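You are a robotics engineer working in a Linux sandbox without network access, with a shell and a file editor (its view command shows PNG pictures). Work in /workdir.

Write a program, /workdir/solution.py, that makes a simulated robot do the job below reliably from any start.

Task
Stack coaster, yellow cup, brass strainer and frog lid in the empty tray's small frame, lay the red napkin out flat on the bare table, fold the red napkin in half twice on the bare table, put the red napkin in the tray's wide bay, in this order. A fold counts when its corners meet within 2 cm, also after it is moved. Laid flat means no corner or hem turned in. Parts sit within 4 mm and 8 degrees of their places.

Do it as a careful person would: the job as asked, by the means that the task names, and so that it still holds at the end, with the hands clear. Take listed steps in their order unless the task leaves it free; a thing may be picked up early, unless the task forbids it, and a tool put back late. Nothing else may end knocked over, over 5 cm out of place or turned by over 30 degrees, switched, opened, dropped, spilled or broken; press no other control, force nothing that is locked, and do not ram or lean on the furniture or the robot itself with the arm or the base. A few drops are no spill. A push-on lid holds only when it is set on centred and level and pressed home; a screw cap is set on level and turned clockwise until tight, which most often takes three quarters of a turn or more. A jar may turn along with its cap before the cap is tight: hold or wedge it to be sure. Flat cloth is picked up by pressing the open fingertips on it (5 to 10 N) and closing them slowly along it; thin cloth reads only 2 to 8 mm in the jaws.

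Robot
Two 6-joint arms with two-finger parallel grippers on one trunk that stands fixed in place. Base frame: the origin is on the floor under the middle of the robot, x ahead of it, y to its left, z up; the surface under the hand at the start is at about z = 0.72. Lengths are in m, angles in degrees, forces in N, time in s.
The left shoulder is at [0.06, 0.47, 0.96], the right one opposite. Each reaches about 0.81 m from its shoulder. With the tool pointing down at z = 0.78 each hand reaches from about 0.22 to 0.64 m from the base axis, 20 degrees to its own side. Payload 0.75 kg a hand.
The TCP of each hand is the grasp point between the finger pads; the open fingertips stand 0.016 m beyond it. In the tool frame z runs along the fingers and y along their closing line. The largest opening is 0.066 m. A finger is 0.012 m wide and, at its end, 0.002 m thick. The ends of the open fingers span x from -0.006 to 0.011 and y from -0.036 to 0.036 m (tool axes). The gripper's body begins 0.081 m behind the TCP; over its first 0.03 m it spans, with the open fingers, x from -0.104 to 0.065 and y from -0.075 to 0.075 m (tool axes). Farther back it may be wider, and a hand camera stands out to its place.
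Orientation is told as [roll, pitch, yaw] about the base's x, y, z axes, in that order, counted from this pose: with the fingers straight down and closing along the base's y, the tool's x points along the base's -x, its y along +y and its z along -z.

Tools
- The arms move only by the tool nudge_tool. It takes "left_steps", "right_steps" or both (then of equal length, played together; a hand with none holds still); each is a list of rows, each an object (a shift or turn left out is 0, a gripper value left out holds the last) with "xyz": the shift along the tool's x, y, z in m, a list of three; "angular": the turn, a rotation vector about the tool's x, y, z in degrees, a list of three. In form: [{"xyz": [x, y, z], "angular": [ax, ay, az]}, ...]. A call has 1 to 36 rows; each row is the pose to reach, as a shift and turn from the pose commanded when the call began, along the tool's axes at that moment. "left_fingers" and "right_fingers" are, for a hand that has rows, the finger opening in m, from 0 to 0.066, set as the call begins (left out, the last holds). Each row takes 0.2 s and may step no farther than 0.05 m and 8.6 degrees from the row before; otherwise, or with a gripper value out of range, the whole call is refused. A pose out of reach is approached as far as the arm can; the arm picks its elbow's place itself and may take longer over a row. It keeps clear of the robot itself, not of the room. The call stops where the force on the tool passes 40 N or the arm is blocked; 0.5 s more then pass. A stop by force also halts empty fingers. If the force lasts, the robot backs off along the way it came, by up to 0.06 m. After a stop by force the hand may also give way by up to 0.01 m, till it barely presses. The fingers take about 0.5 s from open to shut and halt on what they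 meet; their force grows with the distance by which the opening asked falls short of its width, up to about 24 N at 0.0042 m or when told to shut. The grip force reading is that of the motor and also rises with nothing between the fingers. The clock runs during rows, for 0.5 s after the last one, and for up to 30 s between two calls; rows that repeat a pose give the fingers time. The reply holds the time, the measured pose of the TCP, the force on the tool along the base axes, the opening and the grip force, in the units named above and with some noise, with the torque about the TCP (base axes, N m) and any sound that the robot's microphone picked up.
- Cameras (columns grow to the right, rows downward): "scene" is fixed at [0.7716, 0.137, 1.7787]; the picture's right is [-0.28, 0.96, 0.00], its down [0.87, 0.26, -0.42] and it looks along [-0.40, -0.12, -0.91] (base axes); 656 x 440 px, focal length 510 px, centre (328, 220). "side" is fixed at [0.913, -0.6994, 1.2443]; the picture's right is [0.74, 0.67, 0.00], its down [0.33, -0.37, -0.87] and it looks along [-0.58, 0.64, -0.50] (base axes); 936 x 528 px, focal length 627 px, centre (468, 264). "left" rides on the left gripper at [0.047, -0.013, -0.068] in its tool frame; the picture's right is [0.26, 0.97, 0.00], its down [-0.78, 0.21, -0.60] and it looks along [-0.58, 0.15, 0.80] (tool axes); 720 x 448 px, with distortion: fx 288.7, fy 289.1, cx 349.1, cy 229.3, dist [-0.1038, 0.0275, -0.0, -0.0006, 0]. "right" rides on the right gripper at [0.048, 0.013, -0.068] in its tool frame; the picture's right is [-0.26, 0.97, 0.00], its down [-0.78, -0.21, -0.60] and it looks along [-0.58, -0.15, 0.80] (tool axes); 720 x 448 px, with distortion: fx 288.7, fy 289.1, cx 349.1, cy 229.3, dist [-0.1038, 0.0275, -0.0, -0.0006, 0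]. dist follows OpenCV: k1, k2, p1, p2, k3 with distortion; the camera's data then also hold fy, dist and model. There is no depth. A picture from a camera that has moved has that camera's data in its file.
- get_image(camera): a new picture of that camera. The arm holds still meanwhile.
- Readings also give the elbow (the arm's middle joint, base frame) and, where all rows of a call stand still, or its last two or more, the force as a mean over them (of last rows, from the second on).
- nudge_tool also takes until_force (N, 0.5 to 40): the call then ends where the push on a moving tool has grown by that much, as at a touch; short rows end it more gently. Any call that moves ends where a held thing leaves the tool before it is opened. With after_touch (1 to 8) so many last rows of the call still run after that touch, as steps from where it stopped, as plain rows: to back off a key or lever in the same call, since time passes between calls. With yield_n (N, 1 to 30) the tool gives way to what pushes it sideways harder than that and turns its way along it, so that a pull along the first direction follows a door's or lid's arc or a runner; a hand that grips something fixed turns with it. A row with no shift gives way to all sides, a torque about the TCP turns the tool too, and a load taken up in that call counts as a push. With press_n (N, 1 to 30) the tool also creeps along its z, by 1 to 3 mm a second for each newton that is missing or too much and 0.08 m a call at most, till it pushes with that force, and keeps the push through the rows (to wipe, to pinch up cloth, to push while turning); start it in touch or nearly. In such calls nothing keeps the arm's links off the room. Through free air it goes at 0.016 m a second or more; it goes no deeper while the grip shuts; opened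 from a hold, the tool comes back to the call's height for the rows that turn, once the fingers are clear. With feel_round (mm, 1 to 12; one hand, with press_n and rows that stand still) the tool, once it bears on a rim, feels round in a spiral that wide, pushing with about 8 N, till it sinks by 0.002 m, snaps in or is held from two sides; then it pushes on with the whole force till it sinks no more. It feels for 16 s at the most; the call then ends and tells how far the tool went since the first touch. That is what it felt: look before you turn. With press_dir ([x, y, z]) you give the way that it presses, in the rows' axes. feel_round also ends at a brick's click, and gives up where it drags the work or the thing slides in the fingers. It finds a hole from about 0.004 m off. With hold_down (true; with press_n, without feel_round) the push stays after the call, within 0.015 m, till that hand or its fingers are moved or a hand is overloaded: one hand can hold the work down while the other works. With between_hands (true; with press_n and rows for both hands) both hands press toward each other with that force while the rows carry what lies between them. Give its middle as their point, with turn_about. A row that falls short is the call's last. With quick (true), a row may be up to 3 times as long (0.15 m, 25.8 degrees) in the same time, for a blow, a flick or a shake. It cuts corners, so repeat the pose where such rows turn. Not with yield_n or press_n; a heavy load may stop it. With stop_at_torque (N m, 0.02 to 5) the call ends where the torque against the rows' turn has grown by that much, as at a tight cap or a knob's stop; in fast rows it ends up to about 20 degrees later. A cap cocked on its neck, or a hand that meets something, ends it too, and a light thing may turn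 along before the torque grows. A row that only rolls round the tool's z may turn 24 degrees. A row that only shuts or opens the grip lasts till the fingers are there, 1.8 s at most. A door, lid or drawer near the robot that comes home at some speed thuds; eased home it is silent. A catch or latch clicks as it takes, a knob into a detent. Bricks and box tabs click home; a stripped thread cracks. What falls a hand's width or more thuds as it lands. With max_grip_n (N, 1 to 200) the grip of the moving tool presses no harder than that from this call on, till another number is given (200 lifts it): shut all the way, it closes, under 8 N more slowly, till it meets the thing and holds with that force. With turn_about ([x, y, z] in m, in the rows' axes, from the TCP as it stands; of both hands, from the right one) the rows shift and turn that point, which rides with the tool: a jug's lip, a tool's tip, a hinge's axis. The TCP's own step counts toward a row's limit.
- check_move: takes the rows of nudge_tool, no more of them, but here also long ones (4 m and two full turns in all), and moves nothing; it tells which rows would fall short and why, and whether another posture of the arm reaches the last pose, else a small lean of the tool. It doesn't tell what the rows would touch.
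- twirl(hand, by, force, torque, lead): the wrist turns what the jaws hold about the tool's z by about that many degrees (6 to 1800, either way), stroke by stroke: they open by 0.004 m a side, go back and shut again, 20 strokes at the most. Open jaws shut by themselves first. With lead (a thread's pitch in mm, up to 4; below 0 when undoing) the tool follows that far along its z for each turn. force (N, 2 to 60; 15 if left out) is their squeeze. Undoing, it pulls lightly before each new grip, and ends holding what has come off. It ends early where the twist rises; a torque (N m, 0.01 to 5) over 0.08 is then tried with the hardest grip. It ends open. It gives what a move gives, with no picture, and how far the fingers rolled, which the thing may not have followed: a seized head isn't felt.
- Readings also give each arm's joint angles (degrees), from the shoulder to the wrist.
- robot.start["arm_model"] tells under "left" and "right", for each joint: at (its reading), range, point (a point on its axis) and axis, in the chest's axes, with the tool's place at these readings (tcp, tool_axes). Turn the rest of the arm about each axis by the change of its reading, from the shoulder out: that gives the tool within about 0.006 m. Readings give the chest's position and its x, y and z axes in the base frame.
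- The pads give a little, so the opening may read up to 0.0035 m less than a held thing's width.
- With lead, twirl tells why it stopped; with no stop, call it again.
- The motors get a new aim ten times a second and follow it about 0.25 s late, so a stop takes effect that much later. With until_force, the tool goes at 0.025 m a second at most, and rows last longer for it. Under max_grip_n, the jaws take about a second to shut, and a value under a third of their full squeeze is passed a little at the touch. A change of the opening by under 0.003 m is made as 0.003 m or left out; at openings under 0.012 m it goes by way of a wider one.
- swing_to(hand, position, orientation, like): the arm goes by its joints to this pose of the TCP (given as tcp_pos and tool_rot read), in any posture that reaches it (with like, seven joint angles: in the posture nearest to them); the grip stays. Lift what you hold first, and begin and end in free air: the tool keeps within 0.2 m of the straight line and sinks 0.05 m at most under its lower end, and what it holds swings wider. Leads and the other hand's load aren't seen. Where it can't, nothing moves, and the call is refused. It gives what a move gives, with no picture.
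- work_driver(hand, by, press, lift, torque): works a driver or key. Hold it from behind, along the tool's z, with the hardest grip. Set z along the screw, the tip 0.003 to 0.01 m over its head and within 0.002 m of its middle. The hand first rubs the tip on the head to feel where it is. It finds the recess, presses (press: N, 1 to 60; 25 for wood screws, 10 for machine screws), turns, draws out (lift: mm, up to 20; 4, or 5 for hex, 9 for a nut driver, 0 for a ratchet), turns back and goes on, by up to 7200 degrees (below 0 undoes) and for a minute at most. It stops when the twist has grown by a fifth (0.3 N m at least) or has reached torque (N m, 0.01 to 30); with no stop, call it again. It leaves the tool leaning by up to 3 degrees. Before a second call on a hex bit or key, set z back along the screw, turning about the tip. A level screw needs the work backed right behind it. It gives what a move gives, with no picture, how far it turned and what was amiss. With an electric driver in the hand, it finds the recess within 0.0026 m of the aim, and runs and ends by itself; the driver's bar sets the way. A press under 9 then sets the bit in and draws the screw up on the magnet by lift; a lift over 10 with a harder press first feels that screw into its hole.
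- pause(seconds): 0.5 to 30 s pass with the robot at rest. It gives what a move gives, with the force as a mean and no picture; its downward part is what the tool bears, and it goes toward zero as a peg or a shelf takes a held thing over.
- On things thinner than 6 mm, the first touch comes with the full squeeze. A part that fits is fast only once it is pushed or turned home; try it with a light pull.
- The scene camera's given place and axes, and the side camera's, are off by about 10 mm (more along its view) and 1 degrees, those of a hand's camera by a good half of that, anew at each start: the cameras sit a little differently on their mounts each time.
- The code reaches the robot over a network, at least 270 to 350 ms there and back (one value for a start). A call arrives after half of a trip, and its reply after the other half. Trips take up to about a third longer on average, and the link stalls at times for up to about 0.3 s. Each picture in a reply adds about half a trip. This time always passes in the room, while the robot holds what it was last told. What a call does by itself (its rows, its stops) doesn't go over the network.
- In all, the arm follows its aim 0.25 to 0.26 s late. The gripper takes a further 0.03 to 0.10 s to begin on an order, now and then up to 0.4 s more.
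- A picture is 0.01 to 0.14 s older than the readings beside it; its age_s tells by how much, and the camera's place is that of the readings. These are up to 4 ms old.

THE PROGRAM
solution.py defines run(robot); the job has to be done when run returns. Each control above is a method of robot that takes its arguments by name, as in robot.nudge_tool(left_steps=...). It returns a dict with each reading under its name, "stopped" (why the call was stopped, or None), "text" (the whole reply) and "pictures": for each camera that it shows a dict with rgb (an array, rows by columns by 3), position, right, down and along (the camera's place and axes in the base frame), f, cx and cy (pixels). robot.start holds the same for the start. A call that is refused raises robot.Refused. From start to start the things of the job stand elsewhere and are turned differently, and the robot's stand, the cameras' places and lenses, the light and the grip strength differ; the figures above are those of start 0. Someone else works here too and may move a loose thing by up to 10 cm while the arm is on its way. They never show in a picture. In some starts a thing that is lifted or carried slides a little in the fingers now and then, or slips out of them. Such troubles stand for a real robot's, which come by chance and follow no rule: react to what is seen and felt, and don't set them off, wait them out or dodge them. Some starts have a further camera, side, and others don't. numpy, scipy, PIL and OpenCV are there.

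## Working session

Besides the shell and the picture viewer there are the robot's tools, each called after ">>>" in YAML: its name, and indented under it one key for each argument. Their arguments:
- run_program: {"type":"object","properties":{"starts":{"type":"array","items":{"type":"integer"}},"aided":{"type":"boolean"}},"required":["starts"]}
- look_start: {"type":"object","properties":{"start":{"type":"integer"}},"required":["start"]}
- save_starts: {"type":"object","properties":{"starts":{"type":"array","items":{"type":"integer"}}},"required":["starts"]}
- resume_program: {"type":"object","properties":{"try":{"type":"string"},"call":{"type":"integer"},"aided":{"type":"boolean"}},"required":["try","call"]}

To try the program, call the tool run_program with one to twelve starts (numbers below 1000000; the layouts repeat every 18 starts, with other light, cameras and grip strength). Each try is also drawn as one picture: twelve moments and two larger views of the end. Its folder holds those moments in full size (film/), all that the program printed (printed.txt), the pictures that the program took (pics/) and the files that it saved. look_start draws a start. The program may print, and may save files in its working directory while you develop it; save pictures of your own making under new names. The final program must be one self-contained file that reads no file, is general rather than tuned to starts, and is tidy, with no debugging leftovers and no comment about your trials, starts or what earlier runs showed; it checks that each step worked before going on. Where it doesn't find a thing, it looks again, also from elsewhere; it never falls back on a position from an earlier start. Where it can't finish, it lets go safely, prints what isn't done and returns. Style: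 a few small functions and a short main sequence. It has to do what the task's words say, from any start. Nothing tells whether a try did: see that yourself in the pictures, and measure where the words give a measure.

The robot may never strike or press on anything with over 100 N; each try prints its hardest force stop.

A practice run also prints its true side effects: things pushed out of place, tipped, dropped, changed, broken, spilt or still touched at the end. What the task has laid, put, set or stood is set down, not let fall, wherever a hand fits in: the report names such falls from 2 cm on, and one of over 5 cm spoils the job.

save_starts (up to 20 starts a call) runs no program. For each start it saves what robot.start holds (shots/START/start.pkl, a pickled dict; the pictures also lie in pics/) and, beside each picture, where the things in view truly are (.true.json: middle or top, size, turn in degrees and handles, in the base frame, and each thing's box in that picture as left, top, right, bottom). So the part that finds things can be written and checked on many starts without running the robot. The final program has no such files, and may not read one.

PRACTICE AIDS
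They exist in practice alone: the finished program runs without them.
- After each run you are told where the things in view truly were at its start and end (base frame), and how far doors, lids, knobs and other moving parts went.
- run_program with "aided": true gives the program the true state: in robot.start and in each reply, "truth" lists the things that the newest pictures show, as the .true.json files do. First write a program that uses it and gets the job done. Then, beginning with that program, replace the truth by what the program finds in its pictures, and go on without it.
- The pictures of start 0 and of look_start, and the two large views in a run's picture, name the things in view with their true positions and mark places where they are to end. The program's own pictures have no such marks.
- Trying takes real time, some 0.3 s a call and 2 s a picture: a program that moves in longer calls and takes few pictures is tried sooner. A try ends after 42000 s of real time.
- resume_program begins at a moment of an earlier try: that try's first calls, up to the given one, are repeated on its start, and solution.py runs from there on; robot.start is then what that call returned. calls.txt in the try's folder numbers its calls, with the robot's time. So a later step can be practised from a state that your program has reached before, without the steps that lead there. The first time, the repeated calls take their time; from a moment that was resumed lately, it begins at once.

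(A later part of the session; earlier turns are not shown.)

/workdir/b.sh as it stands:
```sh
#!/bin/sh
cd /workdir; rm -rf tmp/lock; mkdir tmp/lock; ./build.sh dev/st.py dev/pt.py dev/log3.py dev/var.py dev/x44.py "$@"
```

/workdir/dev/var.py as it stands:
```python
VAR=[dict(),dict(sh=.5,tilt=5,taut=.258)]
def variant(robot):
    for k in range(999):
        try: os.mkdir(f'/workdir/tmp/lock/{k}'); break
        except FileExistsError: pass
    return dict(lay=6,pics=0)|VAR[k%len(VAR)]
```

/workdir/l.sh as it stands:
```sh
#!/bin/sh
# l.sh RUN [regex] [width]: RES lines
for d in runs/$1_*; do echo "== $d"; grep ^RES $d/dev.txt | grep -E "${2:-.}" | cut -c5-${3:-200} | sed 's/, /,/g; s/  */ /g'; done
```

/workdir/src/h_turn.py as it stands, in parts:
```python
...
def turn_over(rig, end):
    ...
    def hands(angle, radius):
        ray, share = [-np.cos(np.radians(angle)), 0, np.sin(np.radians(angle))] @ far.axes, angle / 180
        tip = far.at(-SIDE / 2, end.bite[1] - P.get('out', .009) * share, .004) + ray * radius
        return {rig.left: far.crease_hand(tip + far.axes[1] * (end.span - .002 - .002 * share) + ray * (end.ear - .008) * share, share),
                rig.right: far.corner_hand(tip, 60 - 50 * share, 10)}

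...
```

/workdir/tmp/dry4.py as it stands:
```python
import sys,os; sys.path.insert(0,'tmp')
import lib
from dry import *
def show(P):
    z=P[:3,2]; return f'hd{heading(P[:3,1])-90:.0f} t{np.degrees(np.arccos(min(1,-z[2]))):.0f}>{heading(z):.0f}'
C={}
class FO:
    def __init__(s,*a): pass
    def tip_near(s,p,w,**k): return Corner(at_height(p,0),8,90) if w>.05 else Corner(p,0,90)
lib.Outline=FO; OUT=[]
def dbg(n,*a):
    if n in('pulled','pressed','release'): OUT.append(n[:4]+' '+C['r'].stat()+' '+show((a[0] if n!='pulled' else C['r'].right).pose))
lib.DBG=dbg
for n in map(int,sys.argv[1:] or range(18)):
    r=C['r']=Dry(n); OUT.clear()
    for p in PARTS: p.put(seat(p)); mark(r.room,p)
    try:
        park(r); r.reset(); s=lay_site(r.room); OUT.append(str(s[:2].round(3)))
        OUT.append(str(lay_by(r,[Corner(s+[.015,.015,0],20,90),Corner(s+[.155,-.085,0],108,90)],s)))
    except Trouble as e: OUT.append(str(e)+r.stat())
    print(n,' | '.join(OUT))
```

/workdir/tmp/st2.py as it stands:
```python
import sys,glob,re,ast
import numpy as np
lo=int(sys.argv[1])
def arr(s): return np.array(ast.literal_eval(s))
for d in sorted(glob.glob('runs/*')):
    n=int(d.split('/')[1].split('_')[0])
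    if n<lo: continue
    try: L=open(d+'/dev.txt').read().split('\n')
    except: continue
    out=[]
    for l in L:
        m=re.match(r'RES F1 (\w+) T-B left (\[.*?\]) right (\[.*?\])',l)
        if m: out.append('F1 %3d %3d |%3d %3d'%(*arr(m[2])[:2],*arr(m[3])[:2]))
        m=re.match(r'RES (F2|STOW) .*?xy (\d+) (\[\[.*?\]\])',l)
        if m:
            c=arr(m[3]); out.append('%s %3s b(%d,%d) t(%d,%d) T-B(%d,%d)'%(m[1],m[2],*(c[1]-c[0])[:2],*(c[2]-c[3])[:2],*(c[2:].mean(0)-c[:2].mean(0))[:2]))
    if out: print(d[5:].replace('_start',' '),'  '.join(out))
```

```bash
cd /workdir; grep RES runs/220_start186/dev.txt | grep -v overview | cut -c1-230
```

```text
RES Q dict(pics=1)
RES P {'pics': 1}
RES end 1 [442, -145] 89 [[275, 0, 2], [284, -5, 10], [13, -11, 8], [-1, -1, 1]]
RES  crease [-21, 126]
RES  pinched 0.005 hd-92 t33>-81 [-8, 115, 9] moved [[-6, 4, 1], [-3, -1, 0]] [(117, 6.0), (118, 5.8), (117, 5.9), (114, 6.5)]
RES  sight ([-8, -12], [[16, 2, 9], [6, 7, 1]])
RES  slide hd-9 t56>130 [57, 71, -20] [-5, 109, 22] [[3, 7, 8], [-7, 10, 1]]
RES  slide hd-2 t53>128 [59, 65, -22] [28, 109, 7] [[4, 18, 9], [-7, 20, 1]]
RES  slide hd-3 t53>130 [57, 67, -23] [29, 108, 25] [[2, 13, 9], [-12, 12, 8]]
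RES  slide hd-2 t45>97 [70, 44, -33] [28, 24, 15] [[20, -1, 34], [12, -2, 28]]
RES  taken True [0.0014, 0.0019] [[-22, 7, -22], [-22, -5, -24]] [32, 24, 103, 35]
RES  sight ([-40, -17], [[5, 8, 2], [0, 1, 9]])
RES  far [470, 57] c [[-5, 8, 2], [0, 1, 9], [-224, 26, 95], [-232, 26, 89]] tips [[-214, 131, 74], [-211, 41, 72]] ['hd-37 t39>-39', 'hd1 t45>76'] [0.0014, 0.0019]
RES  sight ([-1, 2], [[4, 7, 2], [-3, 1, 8]])
RES  far [468, 58] c [[-4, 7, 2], [3, 1, 8], [-98, 5, 101], [-108, 3, 99]] tips [[-83, 114, 95], [-92, 21, 76]] ['hd6 t32>-35', 'hd1 t28>69'] [0.0014, 0.0019]
RES  sight ([0, 0], [[3, 7, 1], [-4, 1, 8]])
RES  far [468, 59] c [[-3, 7, 1], [4, 1, 8], [-45, 3, 54], [-53, -1, 54]] tips [[-27, 114, 38], [-45, 18, 25]] ['hd41 t32>-35', 'hd0 t17>54'] [0.0014, 0.0019]
RES  far [468, 59] c [[-3, 7, 1], [4, 1, 10], [-41, 5, 43], [-49, 1, 43]] tips [[-17, 113, 17], [-41, 19, 14]] ['hd49 t31>-31', 'hd0 t15>50'] [0.0014, 0.0019]
RES  off [463, 59] [[-3, -3, 2], [2, 4, 10], [-1, -44, 48], [1, -49, 49]] tip [6, -55, 16]
RES  off [464, 59] [[-3, -4, 1], [3, 4, 2], [6, 4, 3], [12, -6, 5]] tip [4, -10, 20]
RES F2 True 3D 15 xy 15 [[-7, -3, 1], [-1, 5, 2], [2, 5, 3], [8, -5, 5]]
RES state t2 349
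RES  tow [402, -40] [0, -35] [[465, 24], [459, 16], [474, 10], [468, 20]]
RES room 3D 16 xy 16 [[-8, -1, 1], [-2, 7, 3], [1, 3, 3], [7, -7, 6]] [135, -302, 3]
RES end -1 [467, 19] -89 [[3, 9, 1], [-5, 3, 3], [-1, 0, 3], [9, -6, 6]]
RES  crease [3, 140]
RES  pinched 0.0029 hd-269 t22>75 [35, 130, 5] moved [[0, 2, 0], [0, 2, -1], [-3, 4, 0], [-8, 14, 1]] [(131, -6.3), (133, -6.1), (133, -6.4), (130, -6.5)]
RES  sight ([-7, 4], [[10, 7, 1], [2, 1, 2], [4, 0, 3], [9, 4, 7]])
RES  slide hd26 t63>-107 [87, 55, -23] [-5, 105, 24] [[10, 9, 1], [2, 3, 2], [3, 2, 2], [9, 6, 7]]
RES  slide hd28 t63>-107 [87, 53, -18] [33, 107, 7] [[10, 10, 1], [2, 4, 2], [3, 3, 2], [9, 7, 7]]
RES  slide hd28 t62>-107 [89, 52, -21] [34, 107, 28] [[7, 18, 1], [0, 10, 3], [2, 10, 3], [9, 10, 7]]
RES  slide hd0 t58>-95 [85, 43, -30] [37, 29, 17] [[28, 1, 19], [21, -2, 26], [23, -4, 26], [32, -2, 29]]
RES  taken True [0.0027, 0.0026] [[-27, 7, -11], [-30, 5, -21], [-31, 4, -20], [-30, -7, -12]] [41, 29, 97, 41]
RES  carry up 0.0027 hd1 t30>1 [41, -334, 188] [[-28, 5, -12], [-30, 0, -20], [-31, -1, -18], [-28, -11, -11]]
RES  carry lay 0.0027 hd-0 t31>-8 [-5, -30, 159] [[-28, 5, -12], [-30, 0, -21], [-32, -1, -20], [-28, -11, -13]]
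RES  carry lay 0.0027 hd-0 t31>-65 [22, 28, 102] [[-27, 4, -13], [-30, -1, -20], [-31, -2, -20], [-30, -10, -14]]
RES  carry lay 0.0027 hd-0 t42>-72 [44, 74, 27] [[-27, 2, -12], [-29, -1, -19], [-31, -3, -18], [-29, -10, -12]]
RES  off [404, 422] [[2, -5, 7], [-2, 5, 9], [2, -4, 9], [1, -13, 15]] tip [-40, 3, 63]
RES STOW 3D 18 xy 17 [[1, -1, 7], [-2, 9, 9], [1, 1, 9], [0, -9, 15]] box [-67, -85] [72, 63] (0.27, 0.744)
```

```bash
cd /workdir; grep -n "stopped" -B3 runs/220_start186/dev.txt | cut -c1-260; ./l.sh 219 'taken' 150 | grep "\], \[.*\], \[.*\], \["; ./l.sh 215 'taken' 150 | grep "\], \[.*\], \[.*\], \["
```

```text
24-   miss l [-0.4 -1.   0.7]
25-#302 t=578.3 rt=665 3 {'press_n': 5, 'press_dir': [0.4988090741625376, -0.10206784740169855, 0.8606809292983642], 'left_fingers': 0.036} l:[0.327, -0.1425, 0.7462][9.0, -31.3, -96.5] F[-7.9, 16.7, 10.9] w0.0363  ['left_mean force: [-6.05, 13.6, 7.95]', 'rig
26-#303 pic {'camera': 'left'}
27:#304 t=580.0 rt=669 3 {'press_n': 5, 'press_dir': [0.5035881512954435, -0.1044307658531366, 0.8576089954146731], 'left_fingers': 0.026} l:[0.3265, -0.1428, 0.7459][8.8, -31.3, -96.3] F[2.2, -3.0, 2.7] w0.0294 stopped in row 1 (left hand): the force on the t
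--
170-   miss r [-0.2  0.7 -0.9]
171-#368 t=685.0 rt=875 3 {'press_n': 5, 'press_dir': [0.3445095469540148, 0.10826661036186828, 0.9325189076561885], 'right_fingers': 0.036} r:[0.3359, -0.0193, 0.7431][-9.8, -20.2, 98.9] F[-7.3, -10.6, 16.8] w0.0365  ['left_mean force: [-0.55, 0.47, 1.72]', '
172-#369 pic {'camera': 'right'}
173:#370 t=686.7 rt=880 3 {'press_n': 5, 'press_dir': [0.3512022279295997, 0.10906235589458461, 0.9299260172841755], 'right_fingers': 0.026} r:[0.3333, -0.0191, 0.7425][-9.6, -19.9, 99.1] F[-1.5, -2.1, 6.1] w0.0259 stopped in row 1 (right hand): the force on t
```

```bash
cd /workdir; for r in 213 215 216 217 218 219; do for d in runs/${r}_*; do grep "RES  taken" $d/dev.txt | grep "\], \[.*\], \[.*\], \[" | sed "s|^RES  taken|${d#runs/}|" | cut -c1-150 | head -1 | tr '\n' ' '; grep "RES F2\|RES STOW" $d/dev.txt | awk '{printf "%s ", ($2=="F2"?$7:$6)}'; echo; done; done | awk 'NF>4 && $(NF-1)<34'
```

```text
213_start138 True [0.0028, 0.0024] [[-24, 5, -9], [-33, 5, -15], [-34, -3, -18], [-29, -11, -17]] [34, 25, 99, 30] 17 10 
213_start143 True [0.0028, 0.0022] [[-26, 9, -14], [-30, 9, -26], [-33, 1, -27], [-30, -10, -22]] [35, 25, 99, 34] 12 14 
215_start158 True [0.0027, 0.0021] [[-10, 0, -8], [-36, -2, -24], [-12, -2, -28], [-28, -5, -18]] [35, 28, 95, 35] 33 28 
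215_start161 True [0.0026, 0.0022] [[-30, 7, -16], [-36, 3, -21], [-35, 3, -18], [-35, -1, -15]] [34, 28, 95, 33] 17 12 
215_start162 True [0.0027, 0.002] [[-34, 1, -20], [-38, 0, -28], [-33, -1, -24], [-36, -7, -23]] [36, 27, 93, 36] 9 13 
215_start163 True [0.0026, 0.0024] [[-30, 0, -22], [-32, -1, -27], [-30, -1, -30], [-29, -2, -28]] [36, 28, 93, 35] 7 9 
215_start166 True [0.0026, 0.0027] [[-5, 0, -29], [-24, -1, -39], [1, -1, -39], [-14, -2, -31]] [34, 28, 96, 38] 26 25 
215_start173 True [0.0026, 0.0026] [[-31, 7, -12], [-37, 4, -23], [-36, 3, -23], [-33, -2, -19]] [36, 27, 97, 34] 12 11 
216_start175 True [0.0025, 0.002] [[-24, 9, -12], [-26, -2, -26], [-7, -1, -15], [4, -1, -32]] [35, 27, 99, 32] 19 33 
216_start180 True [0.0024, 0.0084] [[-80, 4, 12], [-87, 2, 6], [-24, 5, -33], [-6, 1, -38]] [39, 31, 98, 34] 25 161 
216_start181 True [0.0027, 0.0027] [[-28, 1, -13], [-35, 2, -20], [-33, 3, -27], [-29, -3, -26]] [39, 33, 93, 37] 15 8 
216_start185 True [0.0024, 0.0021] [[1, 1, -16], [-27, 4, -18], [-14, 2, -9], [-6, 0, -26]] [35, 27, 107, 32] 32 22 
217_start186 True [0.0026, 0.0026] [[-28, 8, -26], [-32, 5, -30], [-12, 2, -29], [-30, -1, -36]] [36, 27, 96, 38] 24 23 
217_start188 True [0.0024, 0.0028] [[-35, 13, -13], [-46, 4, -20], [-31, 4, -33], [-33, 5, -40]] [39, 33, 77, 36] 17 32 
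217_start190 True [0.0027, 0.0015] [[-24, 2, -15], [-29, -1, -19], [-34, -6, -11], [-34, -12, -9]] [36, 25, 103, 30] 16 19 
217_start193 True [0.0022, 0.0068] [[-42, 20, 7], [-49, 30, -8], [-18, -1, -25], [-14, -4, -37]] [36, 28, 98, 36] 32 195 
217_start194 True [0.0028, 0.0024] [[-28, 6, -15], [-34, 4, -25], [-20, -1, -19], [-12, -1, -21]] [35, 28, 95, 35] 15 26 
217_start195 True [0.002, 0.0075] [[-34, 20, -13], [-29, 30, -29], [-29, 5, -4], [-7, -3, -24]] [38, 28, 99, 32] 25 213 
218_start198 True [0.0026, 0.003] [[-33, 0, -4], [-23, 5, -27], [-2, 2, -32], [-15, 4, -31]] [36, 28, 95, 32] 26 45 
218_start200 False [0.0661, 0.0] [[-8, -7, 87], [-5, 4, 80], [-22, -9, 88], [-14, 7, 78]] False 22 35 
218_start203 True [0.0027, 0.0027] [[-18, 2, -13], [-22, 3, -18], [-8, -3, -30], [-20, 1, -23]] [35, 26, 101, 31] 31 18 
218_start209 True [0.002, 0.0017] [[-72, -10, 54], [-79, -11, 46], [-26, 1, -21], [-32, 5, -5]] [36, 29, 96, 30] 29 138 
218_start210 True [0.0027, 0.0022] [[-26, 6, -25], [-30, 6, -27], [-11, 0, -1], [-18, -1, -1]] [34, 29, 100, 35] 23 38 
218_start215 True [0.0026, 0.0029] [[-31, 5, -5], [-45, 8, -26], [-30, 1, -15], [-35, 7, -34]] [36, 27, 71, 36] 29 27 
219_start216 True [0.0027, 0.0021] [[-33, 4, -20], [-37, -1, -30], [-33, -2, -21], [-35, -9, -19]] [40, 38, 84, 39] 10 16 
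219_start223 True [0.0019, 0.0015] [[-60, -4, 45], [-86, -8, 57], [-13, 15, -2], [-18, -2, -28]] [37, 31, 102, 31] 33 118 
219_start232 True [0.0025, 0.0019] [[-52, 5, 7], [-42, 4, -25], [-31, 3, -8], [-34, 0, -38]] [40, 37, 72, 39] 33 25 
```

```bash
cd /workdir; sed -i "s/P.get('out', .009)/P.get('out', .006)/" src/h_turn.py; sed -i '1s/.*/VAR=[dict(),dict(pulls=(1,.5,.3))]/' dev/var.py; python3 tmp/dry4.py 0 2 3 14 | cut -c1-200; ./b.sh; ls runs | tail -2
```

```text
0 [ 0.292 -0.011] | pres 11/53/73 hd-252 t10>108 | pull 11/54/73 hd-265 t10>95 | pres 36/56/103 hd8 t30>8 | rele 42/24/103 hd-45 t15>135 | True
2 [0.392 0.011] | pres 47/51/91 hd-267 t40>93 | pull 47/52/90 hd-268 t20>66 | pres 43/54/98 hd8 t35>8 | rele 43/30/98 hd-45 t15>135 | True
3 [0.342 0.059] | pres 40/51/83 hd-262 t35>98 | pull 40/52/83 hd-266 t17>76 | pres 50/47/112 hd8 t35>8 | rele 49/24/111 hd-45 t15>135 | True
14 [0.292 0.081] | pres 34/55/83 hd-252 t30>108 | pull 33/55/82 hd-265 t11>91 | pres 46/43/114 hd8 t30>8 | rele 54/19/113 hd-45 t16>134 | True
2204 solution.py
219_start233
220_start186
```

>>> run_program:
  starts: [234,235,236,237,238,239,240,242,243,245,248,250]
  aided: true

```text
start 234: the program ran to its end; ended at 576 s after 371 calls; force stops 0; side effects: none; picture: runs/221_start234/film.png
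truly, at the start (base frame, m): wooden coaster middle [0.597, 0.286, 0.728], turned 164.0 degrees; yellow guest cup middle [0.587, 0.156, 0.745], turned 103.0 degrees; brass strainer middle [0.428, 0.124, 0.736], turned 94.0 degrees; frog lid middle [0.366, 0.035, 0.737], turned -45.0 degrees; red napkin middle [0.399, -0.296, 0.738], its own corners [[0.318, -0.228, 0.749], [0.323, -0.365, 0.748], [0.481, -0.365, 0.725], [0.466, -0.215, 0.73]], 31% lying open; bare table top [0.493, 0.04, 0.72], turned -90.0 degrees; tray's wide bay top [0.385, 0.364, 0.726], turned -90.0 degrees; bamboo dish middle [0.401, -0.297, 0.731], turned -86.0 degrees; guest tray middle [0.385, 0.32, 0.728], turned -90.0 degrees; box lid middle [0.62, -0.53, 0.806], turned -85.0 degrees
truly, at the end (base frame, m):

start 235: the program ran to its end; ended at 848 s after 437 calls; force stops 0; side effects: none; picture: runs/221_start235/film.png
truly, at the start (base frame, m): wooden coaster middle [0.575, 0.3, 0.728], turned -81.0 degrees; yellow guest cup middle [0.564, 0.192, 0.745], turned -87.0 degrees; brass strainer middle [0.48, 0.098, 0.736], turned -136.0 degrees; frog lid middle [0.374, 0.106, 0.737], turned -177.0 degrees; red napkin middle [0.407, -0.265, 0.738], its own corners [[0.317, -0.209, 0.749], [0.343, -0.345, 0.748], [0.499, -0.321, 0.725], [0.462, -0.175, 0.73]], 31% lying open; bare table top [0.493, 0.04, 0.72], turned -90.0 degrees; tray's wide bay top [0.385, 0.364, 0.726], turned -90.0 degrees; bamboo dish middle [0.41, -0.265, 0.731], turned -77.0 degrees; guest tray middle [0.385, 0.32, 0.728], turned -90.0 degrees
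truly, at the end (base frame, m): wooden coaster middle [0.385, 0.227, 0.734], turned 90.0 degrees; yellow guest cup middle [0.385, 0.227, 0.765], turned -95.0 degrees; red napkin middle [0.378, 0.276, 0.756], its own corners [[0.375, 0.296, 0.732], [0.317, 0.154, 0.721], [0.395, 0.364, 0.727], [0.443, 0.403, 0.727]], 39% lying open; bare table top [0.493, 0.04, 0.72], turned -90.0 degrees; tray's wide bay top [0.385, 0.364, 0.726], turned -90.0 degrees; guest tray middle [0.385, 0.32, 0.728], turned -90.0 degrees; bamboo dish middle [0.41, -0.265, 0.731], turned -77.0 degrees

start 236: the program ran to its end; ended at 266 s after 118 calls; force stops 0; side effects: none; picture: runs/221_start236/film.png
truly, at the start (base frame, m): wooden coaster middle [0.743, 0.305, 0.728], turned 52.0 degrees; yellow guest cup middle [0.667, 0.168, 0.745], turned 4.0 degrees; brass strainer middle [0.491, 0.064, 0.736], turned -88.0 degrees; frog lid middle [0.484, 0.175, 0.737], turned -159.0 degrees; red napkin middle [0.527, -0.272, 0.738], its own corners [[0.443, -0.208, 0.749], [0.455, -0.345, 0.748], [0.613, -0.337, 0.725], [0.591, -0.188, 0.73]], 31% lying open; bare table top [0.593, 0.09, 0.72], turned -90.0 degrees; tray's wide bay top [0.485, 0.414, 0.726], turned -90.0 degrees; bamboo dish middle [0.53, -0.273, 0.731], turned -83.0 degrees
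truly, at the end (base frame, m): wooden coaster middle [0.486, 0.276, 0.734], turned 90.0 degrees; yellow guest cup middle [0.487, 0.275, 0.765], turned -23.0 degrees; brass strainer middle [0.491, 0.064, 0.736], turned -88.0 degrees; frog lid middle [0.484, 0.175, 0.737], turned -159.0 degrees; red napkin middle [0.527, -0.272, 0.738], its own corners [[0.443, -0.208, 0.749], [0.455, -0.345, 0.748], [0.613, -0.337, 0.725], [0.591, -0.188, 0.73]], 31% lying open; bare table top [0.593, 0.09, 0.72], turned -90.0 degrees; tray's wide bay top [0.486, 0.414, 0.726], turned -90.0 degrees; guest tray middle [0.486, 0.37, 0.728], turned -90.0 degrees

start 237: the program ran to its end; ended at 637 s after 325 calls; force stops 0; side effects: none; picture: runs/221_start237/film.png
truly, at the start (base frame, m): wooden coaster middle [0.629, 0.334, 0.728], turned -34.0 degrees; yellow guest cup middle [0.627, 0.224, 0.745], turned -83.0 degrees; brass strainer middle [0.566, 0.04, 0.736], turned 46.0 degrees; frog lid middle [0.452, 0.105, 0.737], turned -124.0 degrees; red napkin middle [0.468, -0.21, 0.738], its own corners [[0.384, -0.147, 0.749], [0.396, -0.284, 0.748], [0.555, -0.275, 0.725], [0.531, -0.126, 0.73]], 31% lying open; bare table top [0.543, 0.09, 0.72], turned -90.0 degrees; tray's wide bay top [0.435, 0.414, 0.726], turned -90.0 degrees; bamboo dish middle [0.471, -0.211, 0.731], turned -82.0 degrees; guest tray middle [0.435, 0.37, 0.728], turned -90.0 degrees
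truly, at the end (base frame, m): wooden coaster middle [0.436, 0.275, 0.734], turned 90.0 degrees; yellow guest cup middle [0.436, 0.275, 0.765], turned -118.0 degrees; brass strainer middle [0.435, 0.274, 0.784], turned 98.0 degrees; frog lid middle [0.435, 0.275, 0.811], turned -88.0 degrees; red napkin middle [0.458, 0.416, 0.736], its own corners [[0.508, 0.47, 0.729], [0.507, 0.462, 0.728], [0.515, 0.456, 0.727], [0.501, 0.457, 0.726]], 27% lying open; bare table top [0.543, 0.09, 0.72], turned -90.0 degrees; tray's wide bay top [0.435, 0.414, 0.726], turned -90.0 degrees; guest tray middle [0.435, 0.37, 0.728], turned -90.0 degrees; bamboo dish middle [0.471, -0.211, 0.731], turned -82.0 degrees
truly, parts that move: tea scale tare button slides from 0 (shut) to 2 (open) mm: -0 at the start, -0 to -0 on the way, -0 at the end

start 238: the program ran to its end; ended at 716 s after 382 calls; force stops 0; side effects: none; picture: runs/221_start238/film.png
truly, at the start (base frame, m): wooden coaster middle [0.579, 0.25, 0.728], turned 118.0 degrees; yellow guest cup middle [0.596, 0.135, 0.745], turned -98.0 degrees; brass strainer middle [0.511, 0.093, 0.736], turned 33.0 degrees; frog lid middle [0.367, -0.012, 0.737], turned 26.0 degrees; red napkin middle [0.424, -0.328, 0.738], its own corners [[0.364, -0.242, 0.749], [0.333, -0.376, 0.748], [0.486, -0.417, 0.725], [0.511, -0.268, 0.73]], 31% lying open; bare table top [0.493, 0.04, 0.72], turned -90.0 degrees; tray's wide bay top [0.385, 0.364, 0.726], turned -90.0 degrees; guest tray middle [0.385, 0.32, 0.728], turned -90.0 degrees; bamboo dish middle [0.427, -0.33, 0.731], turned -101.0 degrees; spare wooden slat middle [0.691, 0.385, 0.886], turned -90.0 degrees; purple-banded tea cup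 middle [0.665, 0.535, 0.876], turned 171.0 degrees; white-rimmed tasting cup middle [0.795, 0.153, 0.754], turned -160.0 degrees; two-frog rock figurine middle [0.781, 0.423, 0.823], turned -90.0 degrees; box lid middle [0.62, -0.53, 0.806], turned -85.0 degrees; frog tomato figurine middle [0.775, 0.496, 0.873], turned -143.0 degrees
truly, at the end (base frame, m): wooden coaster middle [0.385, 0.225, 0.734], turned -90.0 degrees; yellow guest cup middle [0.386, 0.226, 0.765], turned -132.0 degrees; brass strainer middle [0.385, 0.225, 0.784], turned 37.0 degrees; frog lid middle [0.385, 0.225, 0.811], turned 77.0 degrees; red napkin middle [0.4, 0.36, 0.731], its own corners [[0.469, 0.426, 0.728], [0.461, 0.43, 0.727], [0.459, 0.426, 0.734], [0.46, 0.431, 0.728]], 27% lying open; bare table top [0.493, 0.04, 0.72], turned -90.0 degrees; tray's wide bay top [0.385, 0.364, 0.726], turned -90.0 degrees; guest tray middle [0.385, 0.32, 0.728], turned -90.0 degrees; bamboo dish middle [0.427, -0.33, 0.731], turned -101.0 degrees
truly, parts that move: tea scale tare button slides from 0 (shut) to 2 (open) mm: -0 at the start, -0 to -0 on the way, -0 at the end

start 239: the program ran to its end; ended at 661 s after 330 calls; force stops 0; side effects: none; picture: runs/221_start239/film.png
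truly, at the start (base frame, m): wooden coaster middle [0.535, 0.364, 0.728], turned 6.0 degrees; yellow guest cup middle [0.655, 0.22, 0.745], turned 102.0 degrees; brass strainer middle [0.438, 0.171, 0.736], turned 28.0 degrees; frog lid middle [0.332, 0.219, 0.737], turned -62.0 degrees; red napkin middle [0.416, -0.261, 0.738], its own corners [[0.35, -0.178, 0.749], [0.328, -0.314, 0.748], [0.483, -0.345, 0.725], [0.498, -0.195, 0.73]], 31% lying open; bare table top [0.493, 0.14, 0.72], turned -90.0 degrees; tray's wide bay top [0.385, 0.464, 0.726], turned -90.0 degrees; guest tray middle [0.385, 0.42, 0.728], turned -90.0 degrees; spare wooden slat middle [0.692, 0.485, 0.886], turned -90.0 degrees; bamboo dish middle [0.419, -0.262, 0.731], turned -97.0 degrees; white tea cup middle [0.702, 0.558, 0.872], turned 145.0 degrees
truly, at the end (base frame, m): wooden coaster middle [0.386, 0.325, 0.734], turned 90.0 degrees; yellow guest cup middle [0.386, 0.325, 0.765], turned 50.0 degrees; brass strainer middle [0.386, 0.325, 0.784], turned 43.0 degrees; frog lid middle [0.386, 0.325, 0.811], turned -23.0 degrees; red napkin middle [0.41, 0.465, 0.735], its own corners [[0.463, 0.521, 0.728], [0.459, 0.517, 0.727], [0.461, 0.501, 0.727], [0.459, 0.508, 0.727]], 26% lying open; bare table top [0.493, 0.14, 0.72], turned -90.0 degrees; tray's wide bay top [0.385, 0.464, 0.726], turned -90.0 degrees; bamboo dish middle [0.419, -0.262, 0.731], turned -97.0 degrees; guest tray middle [0.385, 0.42, 0.728], turned -90.0 degrees

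start 240: the program ran to its end; ended at 642 s after 350 calls; force stops 0; side effects: none; picture: runs/221_start240/film.png
truly, at the start (base frame, m): wooden coaster middle [0.521, 0.301, 0.728], turned -104.0 degrees; yellow guest cup middle [0.517, 0.064, 0.745], turned 151.0 degrees; brass strainer middle [0.365, 0.107, 0.736], turned -150.0 degrees; frog lid middle [0.296, 0.016, 0.737], turned 139.0 degrees; red napkin middle [0.418, -0.284, 0.738], its own corners [[0.331, -0.224, 0.749], [0.35, -0.361, 0.748], [0.507, -0.345, 0.725], [0.477, -0.197, 0.73]], 31% lying open; bare table top [0.443, 0.04, 0.72], turned -90.0 degrees; tray's wide bay top [0.335, 0.364, 0.726], turned -90.0 degrees; guest tray middle [0.335, 0.32, 0.728], turned -90.0 degrees; bamboo dish middle [0.421, -0.285, 0.731], turned -80.0 degrees; spare wooden slat middle [0.642, 0.385, 0.886], turned -90.0 degrees
truly, at the end (base frame, m): wooden coaster middle [0.335, 0.222, 0.734], turned -90.0 degrees; yellow guest cup middle [0.335, 0.221, 0.765], turned 116.0 degrees; brass strainer middle [0.336, 0.219, 0.784], turned -145.0 degrees; frog lid middle [0.336, 0.219, 0.811], turned -164.0 degrees; red napkin middle [0.364, 0.363, 0.735], its own corners [[0.408, 0.421, 0.729], [0.406, 0.412, 0.729], [0.398, 0.4, 0.726], [0.391, 0.414, 0.727]], 27% lying open; bare table top [0.443, 0.04, 0.72], turned -90.0 degrees; tray's wide bay top [0.335, 0.359, 0.726], turned -90.0 degrees; guest tray middle [0.335, 0.315, 0.728], turned -90.0 degrees; bamboo dish middle [0.421, -0.285, 0.731], turned -80.0 degrees
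truly, parts that move: tea scale tare button slides from 0 (shut) to 2 (open) mm: -0 at the start, -0 to -0 on the way, -0 at the end

start 242: the program ran to its end; ended at 682 s after 357 calls; force stops 1, the hardest at 44 N; side effects: none; picture: runs/221_start242/film.png
truly, at the start (base frame, m): wooden coaster middle [0.657, 0.248, 0.728], turned 128.0 degrees; yellow guest cup middle [0.572, 0.064, 0.745], turned -69.0 degrees; brass strainer middle [0.431, 0.086, 0.736], turned 15.0 degrees; frog lid middle [0.372, -0.037, 0.737], turned 28.0 degrees; red napkin middle [0.461, -0.353, 0.738], its own corners [[0.388, -0.277, 0.749], [0.378, -0.414, 0.748], [0.536, -0.43, 0.725], [0.537, -0.28, 0.73]], 31% lying open; bare table top [0.493, 0.04, 0.72], turned -90.0 degrees; tray's wide bay top [0.385, 0.364, 0.726], turned -90.0 degrees; bamboo dish middle [0.464, -0.354, 0.731], turned -92.0 degrees; guest tray middle [0.385, 0.32, 0.728], turned -90.0 degrees
truly, at the end (base frame, m): wooden coaster middle [0.384, 0.227, 0.734], turned -90.0 degrees; yellow guest cup middle [0.383, 0.226, 0.765], turned -109.0 degrees; brass strainer middle [0.384, 0.227, 0.784], turned 22.0 degrees; frog lid middle [0.385, 0.227, 0.811], turned 59.0 degrees; red napkin middle [0.404, 0.357, 0.735], its own corners [[0.475, 0.414, 0.74], [0.386, 0.363, 0.726], [0.454, 0.415, 0.753], [0.466, 0.406, 0.729]], 24% lying open; bare table top [0.493, 0.04, 0.72], turned -90.0 degrees; tray's wide bay top [0.385, 0.364, 0.726], turned -90.0 degrees; guest tray middle [0.385, 0.32, 0.728], turned -90.0 degrees; bamboo dish middle [0.464, -0.354, 0.731], turned -92.0 degrees
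truly, parts that move: tea scale tare button slides from 0 (shut) to 2 (open) mm: -0 at the start, -0 to -0 on the way, -0 at the end

start 243: the program ran to its end; ended at 937 s after 491 calls; force stops 1, the hardest at 52 N; side effects: none; picture: runs/221_start243/film.png
truly, at the start (base frame, m): wooden coaster middle [0.688, 0.188, 0.728], turned -2.0 degrees; yellow guest cup middle [0.61, -0.067, 0.745], turned -25.0 degrees; brass strainer middle [0.486, -0.085, 0.736], turned -78.0 degrees; frog lid middle [0.357, -0.051, 0.737], turned 148.0 degrees; red napkin middle [0.455, -0.385, 0.738], its own corners [[0.391, -0.301, 0.749], [0.366, -0.436, 0.748], [0.521, -0.471, 0.725], [0.539, -0.322, 0.73]], 32% lying open; bare table top [0.493, -0.06, 0.72], turned -90.0 degrees; tray's wide bay top [0.385, 0.264, 0.726], turned -90.0 degrees; bamboo dish middle [0.458, -0.387, 0.731], turned -98.0 degrees; guest tray middle [0.385, 0.22, 0.728], turned -90.0 degrees; spare wooden slat middle [0.691, 0.285, 0.886], turned -90.0 degrees
truly, at the end (base frame, m): wooden coaster middle [0.384, 0.124, 0.734], turned 90.0 degrees; yellow guest cup middle [0.384, 0.124, 0.765], turned 43.0 degrees; brass strainer middle [0.384, 0.125, 0.784], turned -42.0 degrees; frog lid middle [0.384, 0.126, 0.811], turned 104.0 degrees; red napkin middle [0.388, 0.237, 0.736], its own corners [[0.39, 0.241, 0.727], [0.443, 0.183, 0.734], [0.434, 0.24, 0.741], [0.482, 0.329, 0.749]], 29% lying open; bare table top [0.493, -0.06, 0.72], turned -90.0 degrees; tray's wide bay top [0.385, 0.264, 0.726], turned -90.0 degrees; guest tray middle [0.385, 0.22, 0.728], turned -90.0 degrees; bamboo dish middle [0.458, -0.387, 0.731], turned -98.0 degrees
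truly, parts that move: tea scale tare button slides from 0 (shut) to 2 (open) mm: -0 at the start, -0 to -0 on the way, -0 at the end

start 245: the program ran to its end; ended at 713 s after 380 calls; force stops 0; side effects: none; picture: runs/221_start245/film.png
truly, at the start (base frame, m): wooden coaster middle [0.56, 0.356, 0.728], turned -164.0 degrees; yellow guest cup middle [0.623, 0.19, 0.745], turned 65.0 degrees; brass strainer middle [0.452, 0.204, 0.736], turned 111.0 degrees; frog lid middle [0.376, 0.208, 0.737], turned -87.0 degrees; red napkin middle [0.473, -0.171, 0.738], its own corners [[0.427, -0.076, 0.749], [0.376, -0.204, 0.748], [0.52, -0.268, 0.725], [0.568, -0.125, 0.73]], 31% lying open; bare table top [0.493, 0.14, 0.72], turned -90.0 degrees; tray's wide bay top [0.385, 0.464, 0.726], turned -90.0 degrees; guest tray middle [0.385, 0.42, 0.728], turned -90.0 degrees; spare wooden slat middle [0.692, 0.485, 0.886], turned -90.0 degrees; bamboo dish middle [0.475, -0.173, 0.731], turned -110.0 degrees; white tea cup middle [0.702, 0.558, 0.872], turned 145.0 degrees; white-rimmed tasting cup middle [0.795, 0.253, 0.754], turned -160.0 degrees
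truly, at the end (base frame, m): wooden coaster middle [0.383, 0.325, 0.734], turned -90.0 degrees; yellow guest cup middle [0.384, 0.324, 0.765], turned 32.0 degrees; brass strainer middle [0.384, 0.324, 0.784], turned 140.0 degrees; frog lid middle [0.384, 0.324, 0.811], turned -30.0 degrees; red napkin middle [0.395, 0.462, 0.731], its own corners [[0.459, 0.529, 0.727], [0.461, 0.517, 0.727], [0.462, 0.529, 0.733], [0.465, 0.531, 0.728]], 27% lying open; bare table top [0.493, 0.14, 0.72], turned -90.0 degrees; tray's wide bay top [0.385, 0.464, 0.726], turned -90.0 degrees; guest tray middle [0.385, 0.42, 0.728], turned -90.0 degrees; bamboo dish middle [0.475, -0.173, 0.731], turned -110.0 degrees
truly, parts that move: tea scale tare button slides from 0 (shut) to 2 (open) mm: -0 at the start, -0 to -0 on the way, -0 at the end

start 248: the program ran to its end; ended at 627 s after 321 calls; force stops 0; side effects: none; picture: runs/221_start248/film.png
truly, at the start (base frame, m): wooden coaster middle [0.545, 0.385, 0.728], turned -138.0 degrees; yellow guest cup middle [0.568, 0.152, 0.745], turned 175.0 degrees; brass strainer middle [0.452, 0.167, 0.736], turned -127.0 degrees; frog lid middle [0.362, 0.115, 0.737], turned -78.0 degrees; red napkin middle [0.384, -0.202, 0.738], its own corners [[0.315, -0.122, 0.749], [0.299, -0.259, 0.748], [0.456, -0.283, 0.725], [0.464, -0.133, 0.73]], 31% lying open; bare table top [0.493, 0.14, 0.72], turned -90.0 degrees; tray's wide bay top [0.385, 0.464, 0.726], turned -90.0 degrees; guest tray middle [0.385, 0.42, 0.728], turned -90.0 degrees; bamboo dish middle [0.387, -0.203, 0.731], turned -94.0 degrees; spare wooden slat middle [0.692, 0.485, 0.886], turned -90.0 degrees; white tea cup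 middle [0.702, 0.558, 0.872], turned 145.0 degrees; purple-banded tea cup middle [0.665, 0.635, 0.876], turned 171.0 degrees; two-frog rock figurine middle [0.781, 0.522, 0.823], turned -90.0 degrees
truly, at the end (base frame, m): wooden coaster middle [0.385, 0.325, 0.734], turned -90.0 degrees; yellow guest cup middle [0.386, 0.325, 0.765], turned 142.0 degrees; brass strainer middle [0.386, 0.326, 0.784], turned -117.0 degrees; frog lid middle [0.385, 0.326, 0.811], turned -35.0 degrees; red napkin middle [0.397, 0.458, 0.732], its own corners [[0.466, 0.527, 0.733], [0.456, 0.528, 0.733], [0.465, 0.513, 0.734], [0.465, 0.511, 0.727]], 26% lying open; bare table top [0.493, 0.14, 0.72], turned -90.0 degrees; tray's wide bay top [0.385, 0.464, 0.726], turned -90.0 degrees; bamboo dish middle [0.387, -0.203, 0.731], turned -94.0 degrees; guest tray middle [0.385, 0.42, 0.728], turned -90.0 degrees
truly, parts that move: tea scale tare button slides from 0 (shut) to 2 (open) mm: -0 at the start, -0 to -0 on the way, -0 at the end

start 250: the program ran to its end; ended at 343 s after 182 calls; force stops 0; side effects: none; picture: runs/221_start250/film.png
truly, at the start (base frame, m): wooden coaster middle [0.504, 0.226, 0.728], turned 80.0 degrees; yellow guest cup middle [0.518, -0.031, 0.745], turned -127.0 degrees; brass strainer middle [0.461, 0.059, 0.736], turned -8.0 degrees; frog lid middle [0.292, 0.017, 0.737], turned 68.0 degrees; red napkin middle [0.444, -0.344, 0.738], its own corners [[0.369, -0.27, 0.749], [0.364, -0.408, 0.748], [0.522, -0.419, 0.725], [0.518, -0.268, 0.73]], 31% lying open; bare table top [0.443, -0.01, 0.72], turned -90.0 degrees; tray's wide bay top [0.335, 0.314, 0.726], turned -90.0 degrees; bamboo dish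 middle [0.447, -0.345, 0.731], turned -90.0 degrees; guest tray middle [0.335, 0.27, 0.728], turned -90.0 degrees; spare wooden slat middle [0.641, 0.335, 0.886], turned -90.0 degrees; box lid middle [0.57, -0.58, 0.806], turned -85.0 degrees; gift box middle [0.57, -0.58, 0.768], turned -85.0 degrees; tea serving jug middle [0.763, -0.319, 0.764], turned -130.0 degrees; black tasting cup middle [0.774, -0.18, 0.756], turned 125.0 degrees; moss-glazed tasting cup middle [0.749, -0.081, 0.754], turned 150.0 degrees
truly, at the end (base frame, m): wooden coaster middle [0.334, 0.175, 0.734], turned 90.0 degrees; yellow guest cup middle [0.334, 0.176, 0.765], turned -159.0 degrees; brass strainer middle [0.387, -0.036, 0.736], turned -13.0 degrees; frog lid middle [0.289, 0.016, 0.737], turned 66.0 degrees; red napkin middle [0.444, -0.344, 0.738], its own corners [[0.369, -0.27, 0.749], [0.364, -0.408, 0.748], [0.522, -0.419, 0.725], [0.518, -0.268, 0.73]], 31% lying open; bare table top [0.443, -0.01, 0.72], turned -90.0 degrees; tray's wide bay top [0.335, 0.315, 0.726], turned -90.0 degrees; guest tray middle [0.335, 0.271, 0.728], turned -90.0 degrees; bamboo dish middle [0.447, -0.345, 0.731], turned -90.0 degrees
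truly, parts that move: tea scale tare button slides from 0 (shut) to 2 (open) mm: -0 at the start, -0 to -0 on the way, -0 at the end
```

```bash
cd /workdir; python3 tmp/st2.py 221; python3 tmp/st4.py 221; ./l.sh 221 'RES P|Trouble|Error' 150
```

```text
221 235 F1  -4  46 | 88  64  F2  87 b(38,73) t(76,40) T-B(-22,19)  STOW 279 b(58,142) t(48,39) T-B(73,158)
221 237 F1   4  10 |  3   9  F2  21 b(5,8) t(-5,0) T-B(15,3)  STOW  15 b(1,8) t(-14,1) T-B(0,-9)
221 238 F1  -5   1 |  4  10  F2  24 b(0,9) t(-5,14) T-B(14,-5)  STOW  10 b(8,-4) t(1,5) T-B(-5,0)
221 239 F1  10   6 |  4  10  F2  17 b(9,7) t(-5,2) T-B(9,3)  STOW  20 b(5,4) t(-3,7) T-B(-1,-14)
221 240 F1   8   8 |  2  12  F2  22 b(8,8) t(-8,11) T-B(14,3)  STOW  23 b(2,9) t(-7,14) T-B(-12,-9)
221 242 F1 -17  10 | 15  22  F2  24 b(-16,19) t(-5,9) T-B(7,-3)  STOW 102 b(89,51) t(12,-8) T-B(29,22)
221 243 F1  17  34 | 45  32  F2  97 b(21,22) t(10,9) T-B(0,-80)  STOW 151 b(-53,58) t(48,89) T-B(41,72)
221 245 F1  -2  11 |  9  15  F2  24 b(-6,12) t(-5,3) T-B(-1,15)  STOW  14 b(-2,12) t(3,2) T-B(3,7)
221 248 F1   8  13 |-15  23  F2  15 b(7,10) t(-7,0) T-B(7,-9)  STOW  19 b(10,-1) t(0,-2) T-B(4,-15)
run | sides l r | leans | before | lands | n | width | moved | hang z | span | F1
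221 237 265 268|-10  15|131 132 136 132|lr     1 52 40|  7 -15  16 -13|34 35 37 43|258|  4  10   3   9
221 238 269 268| 10  15|134 135 136 132|llr    1 15 34| 12 -13  13 -12|36 48 33 35|242| -5   1   4  10
221 239 269 266| 15  15|134 135 134 132|lr     1 21 18|  9 -15  13 -12|28 28 36 42|239| 10   6   4  10
221 240 270 265| 15  15|134 136 133 132|llrrr  1 45 40| 12 -13   8 -16|29 27 32 33|242|  8   8   2  12
221 245 244 271|-10  20|113 131 133 138|lr     1 19 16| -5 -12  15 -12|27 31 31 35|253| -2  11   9  15
221 242 266 271| 10  15|132 133 138 133|lr     1 54 46|  6 -24  13 -13|30 58 32 33|242|-17  10  15  22
221 248 268 255| 15  15|132 135 134 119|lr     1 15 47| 12 -14  15 -14|31 28 35 56|240|  8  13 -15  23
221 243 253 269| -5  15|121 132 133 136|lrr    2 67 19| -7 -13  11 -13|34 29 59 31|245| 17  34  45  32
221 235 272 275|-15  20|136 135 143 132|lrrr   2 62 20| 10 -18  17 -30|31 47 72  2|239| -4  46  88  64
== runs/221_start234
P {'lay': 6,'pics': 0}
Trouble the strainer does not sit in its place
== runs/221_start235
P {'lay': 6,'pics': 0}
Trouble the napkin has come unfolded
== runs/221_start236
P {'lay': 6,'pics': 0,'pulls': (1,0.5,0.3)}
Trouble the strainer does not sit in its place
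== runs/221_start237
P {'lay': 6,'pics': 0}
Trouble the napkin has come unfolded
== runs/221_start238
P {'lay': 6,'pics': 0,'pulls': (1,0.5,0.3)}
== runs/221_start239
P {'lay': 6,'pics': 0}
== runs/221_start240
P {'lay': 6,'pics': 0}
== runs/221_start242
P {'lay': 6,'pics': 0,'pulls': (1,0.5,0.3)}
== runs/221_start243
P {'lay': 6,'pics': 0,'pulls': (1,0.5,0.3)}
Trouble the napkin has come unfolded
== runs/221_start245
P {'lay': 6,'pics': 0}
== runs/221_start248
P {'lay': 6,'pics': 0,'pulls': (1,0.5,0.3)}
== runs/221_start250
P {'lay': 6,'pics': 0,'pulls': (1,0.5,0.3)}
Trouble the strainer does not sit in its place
```

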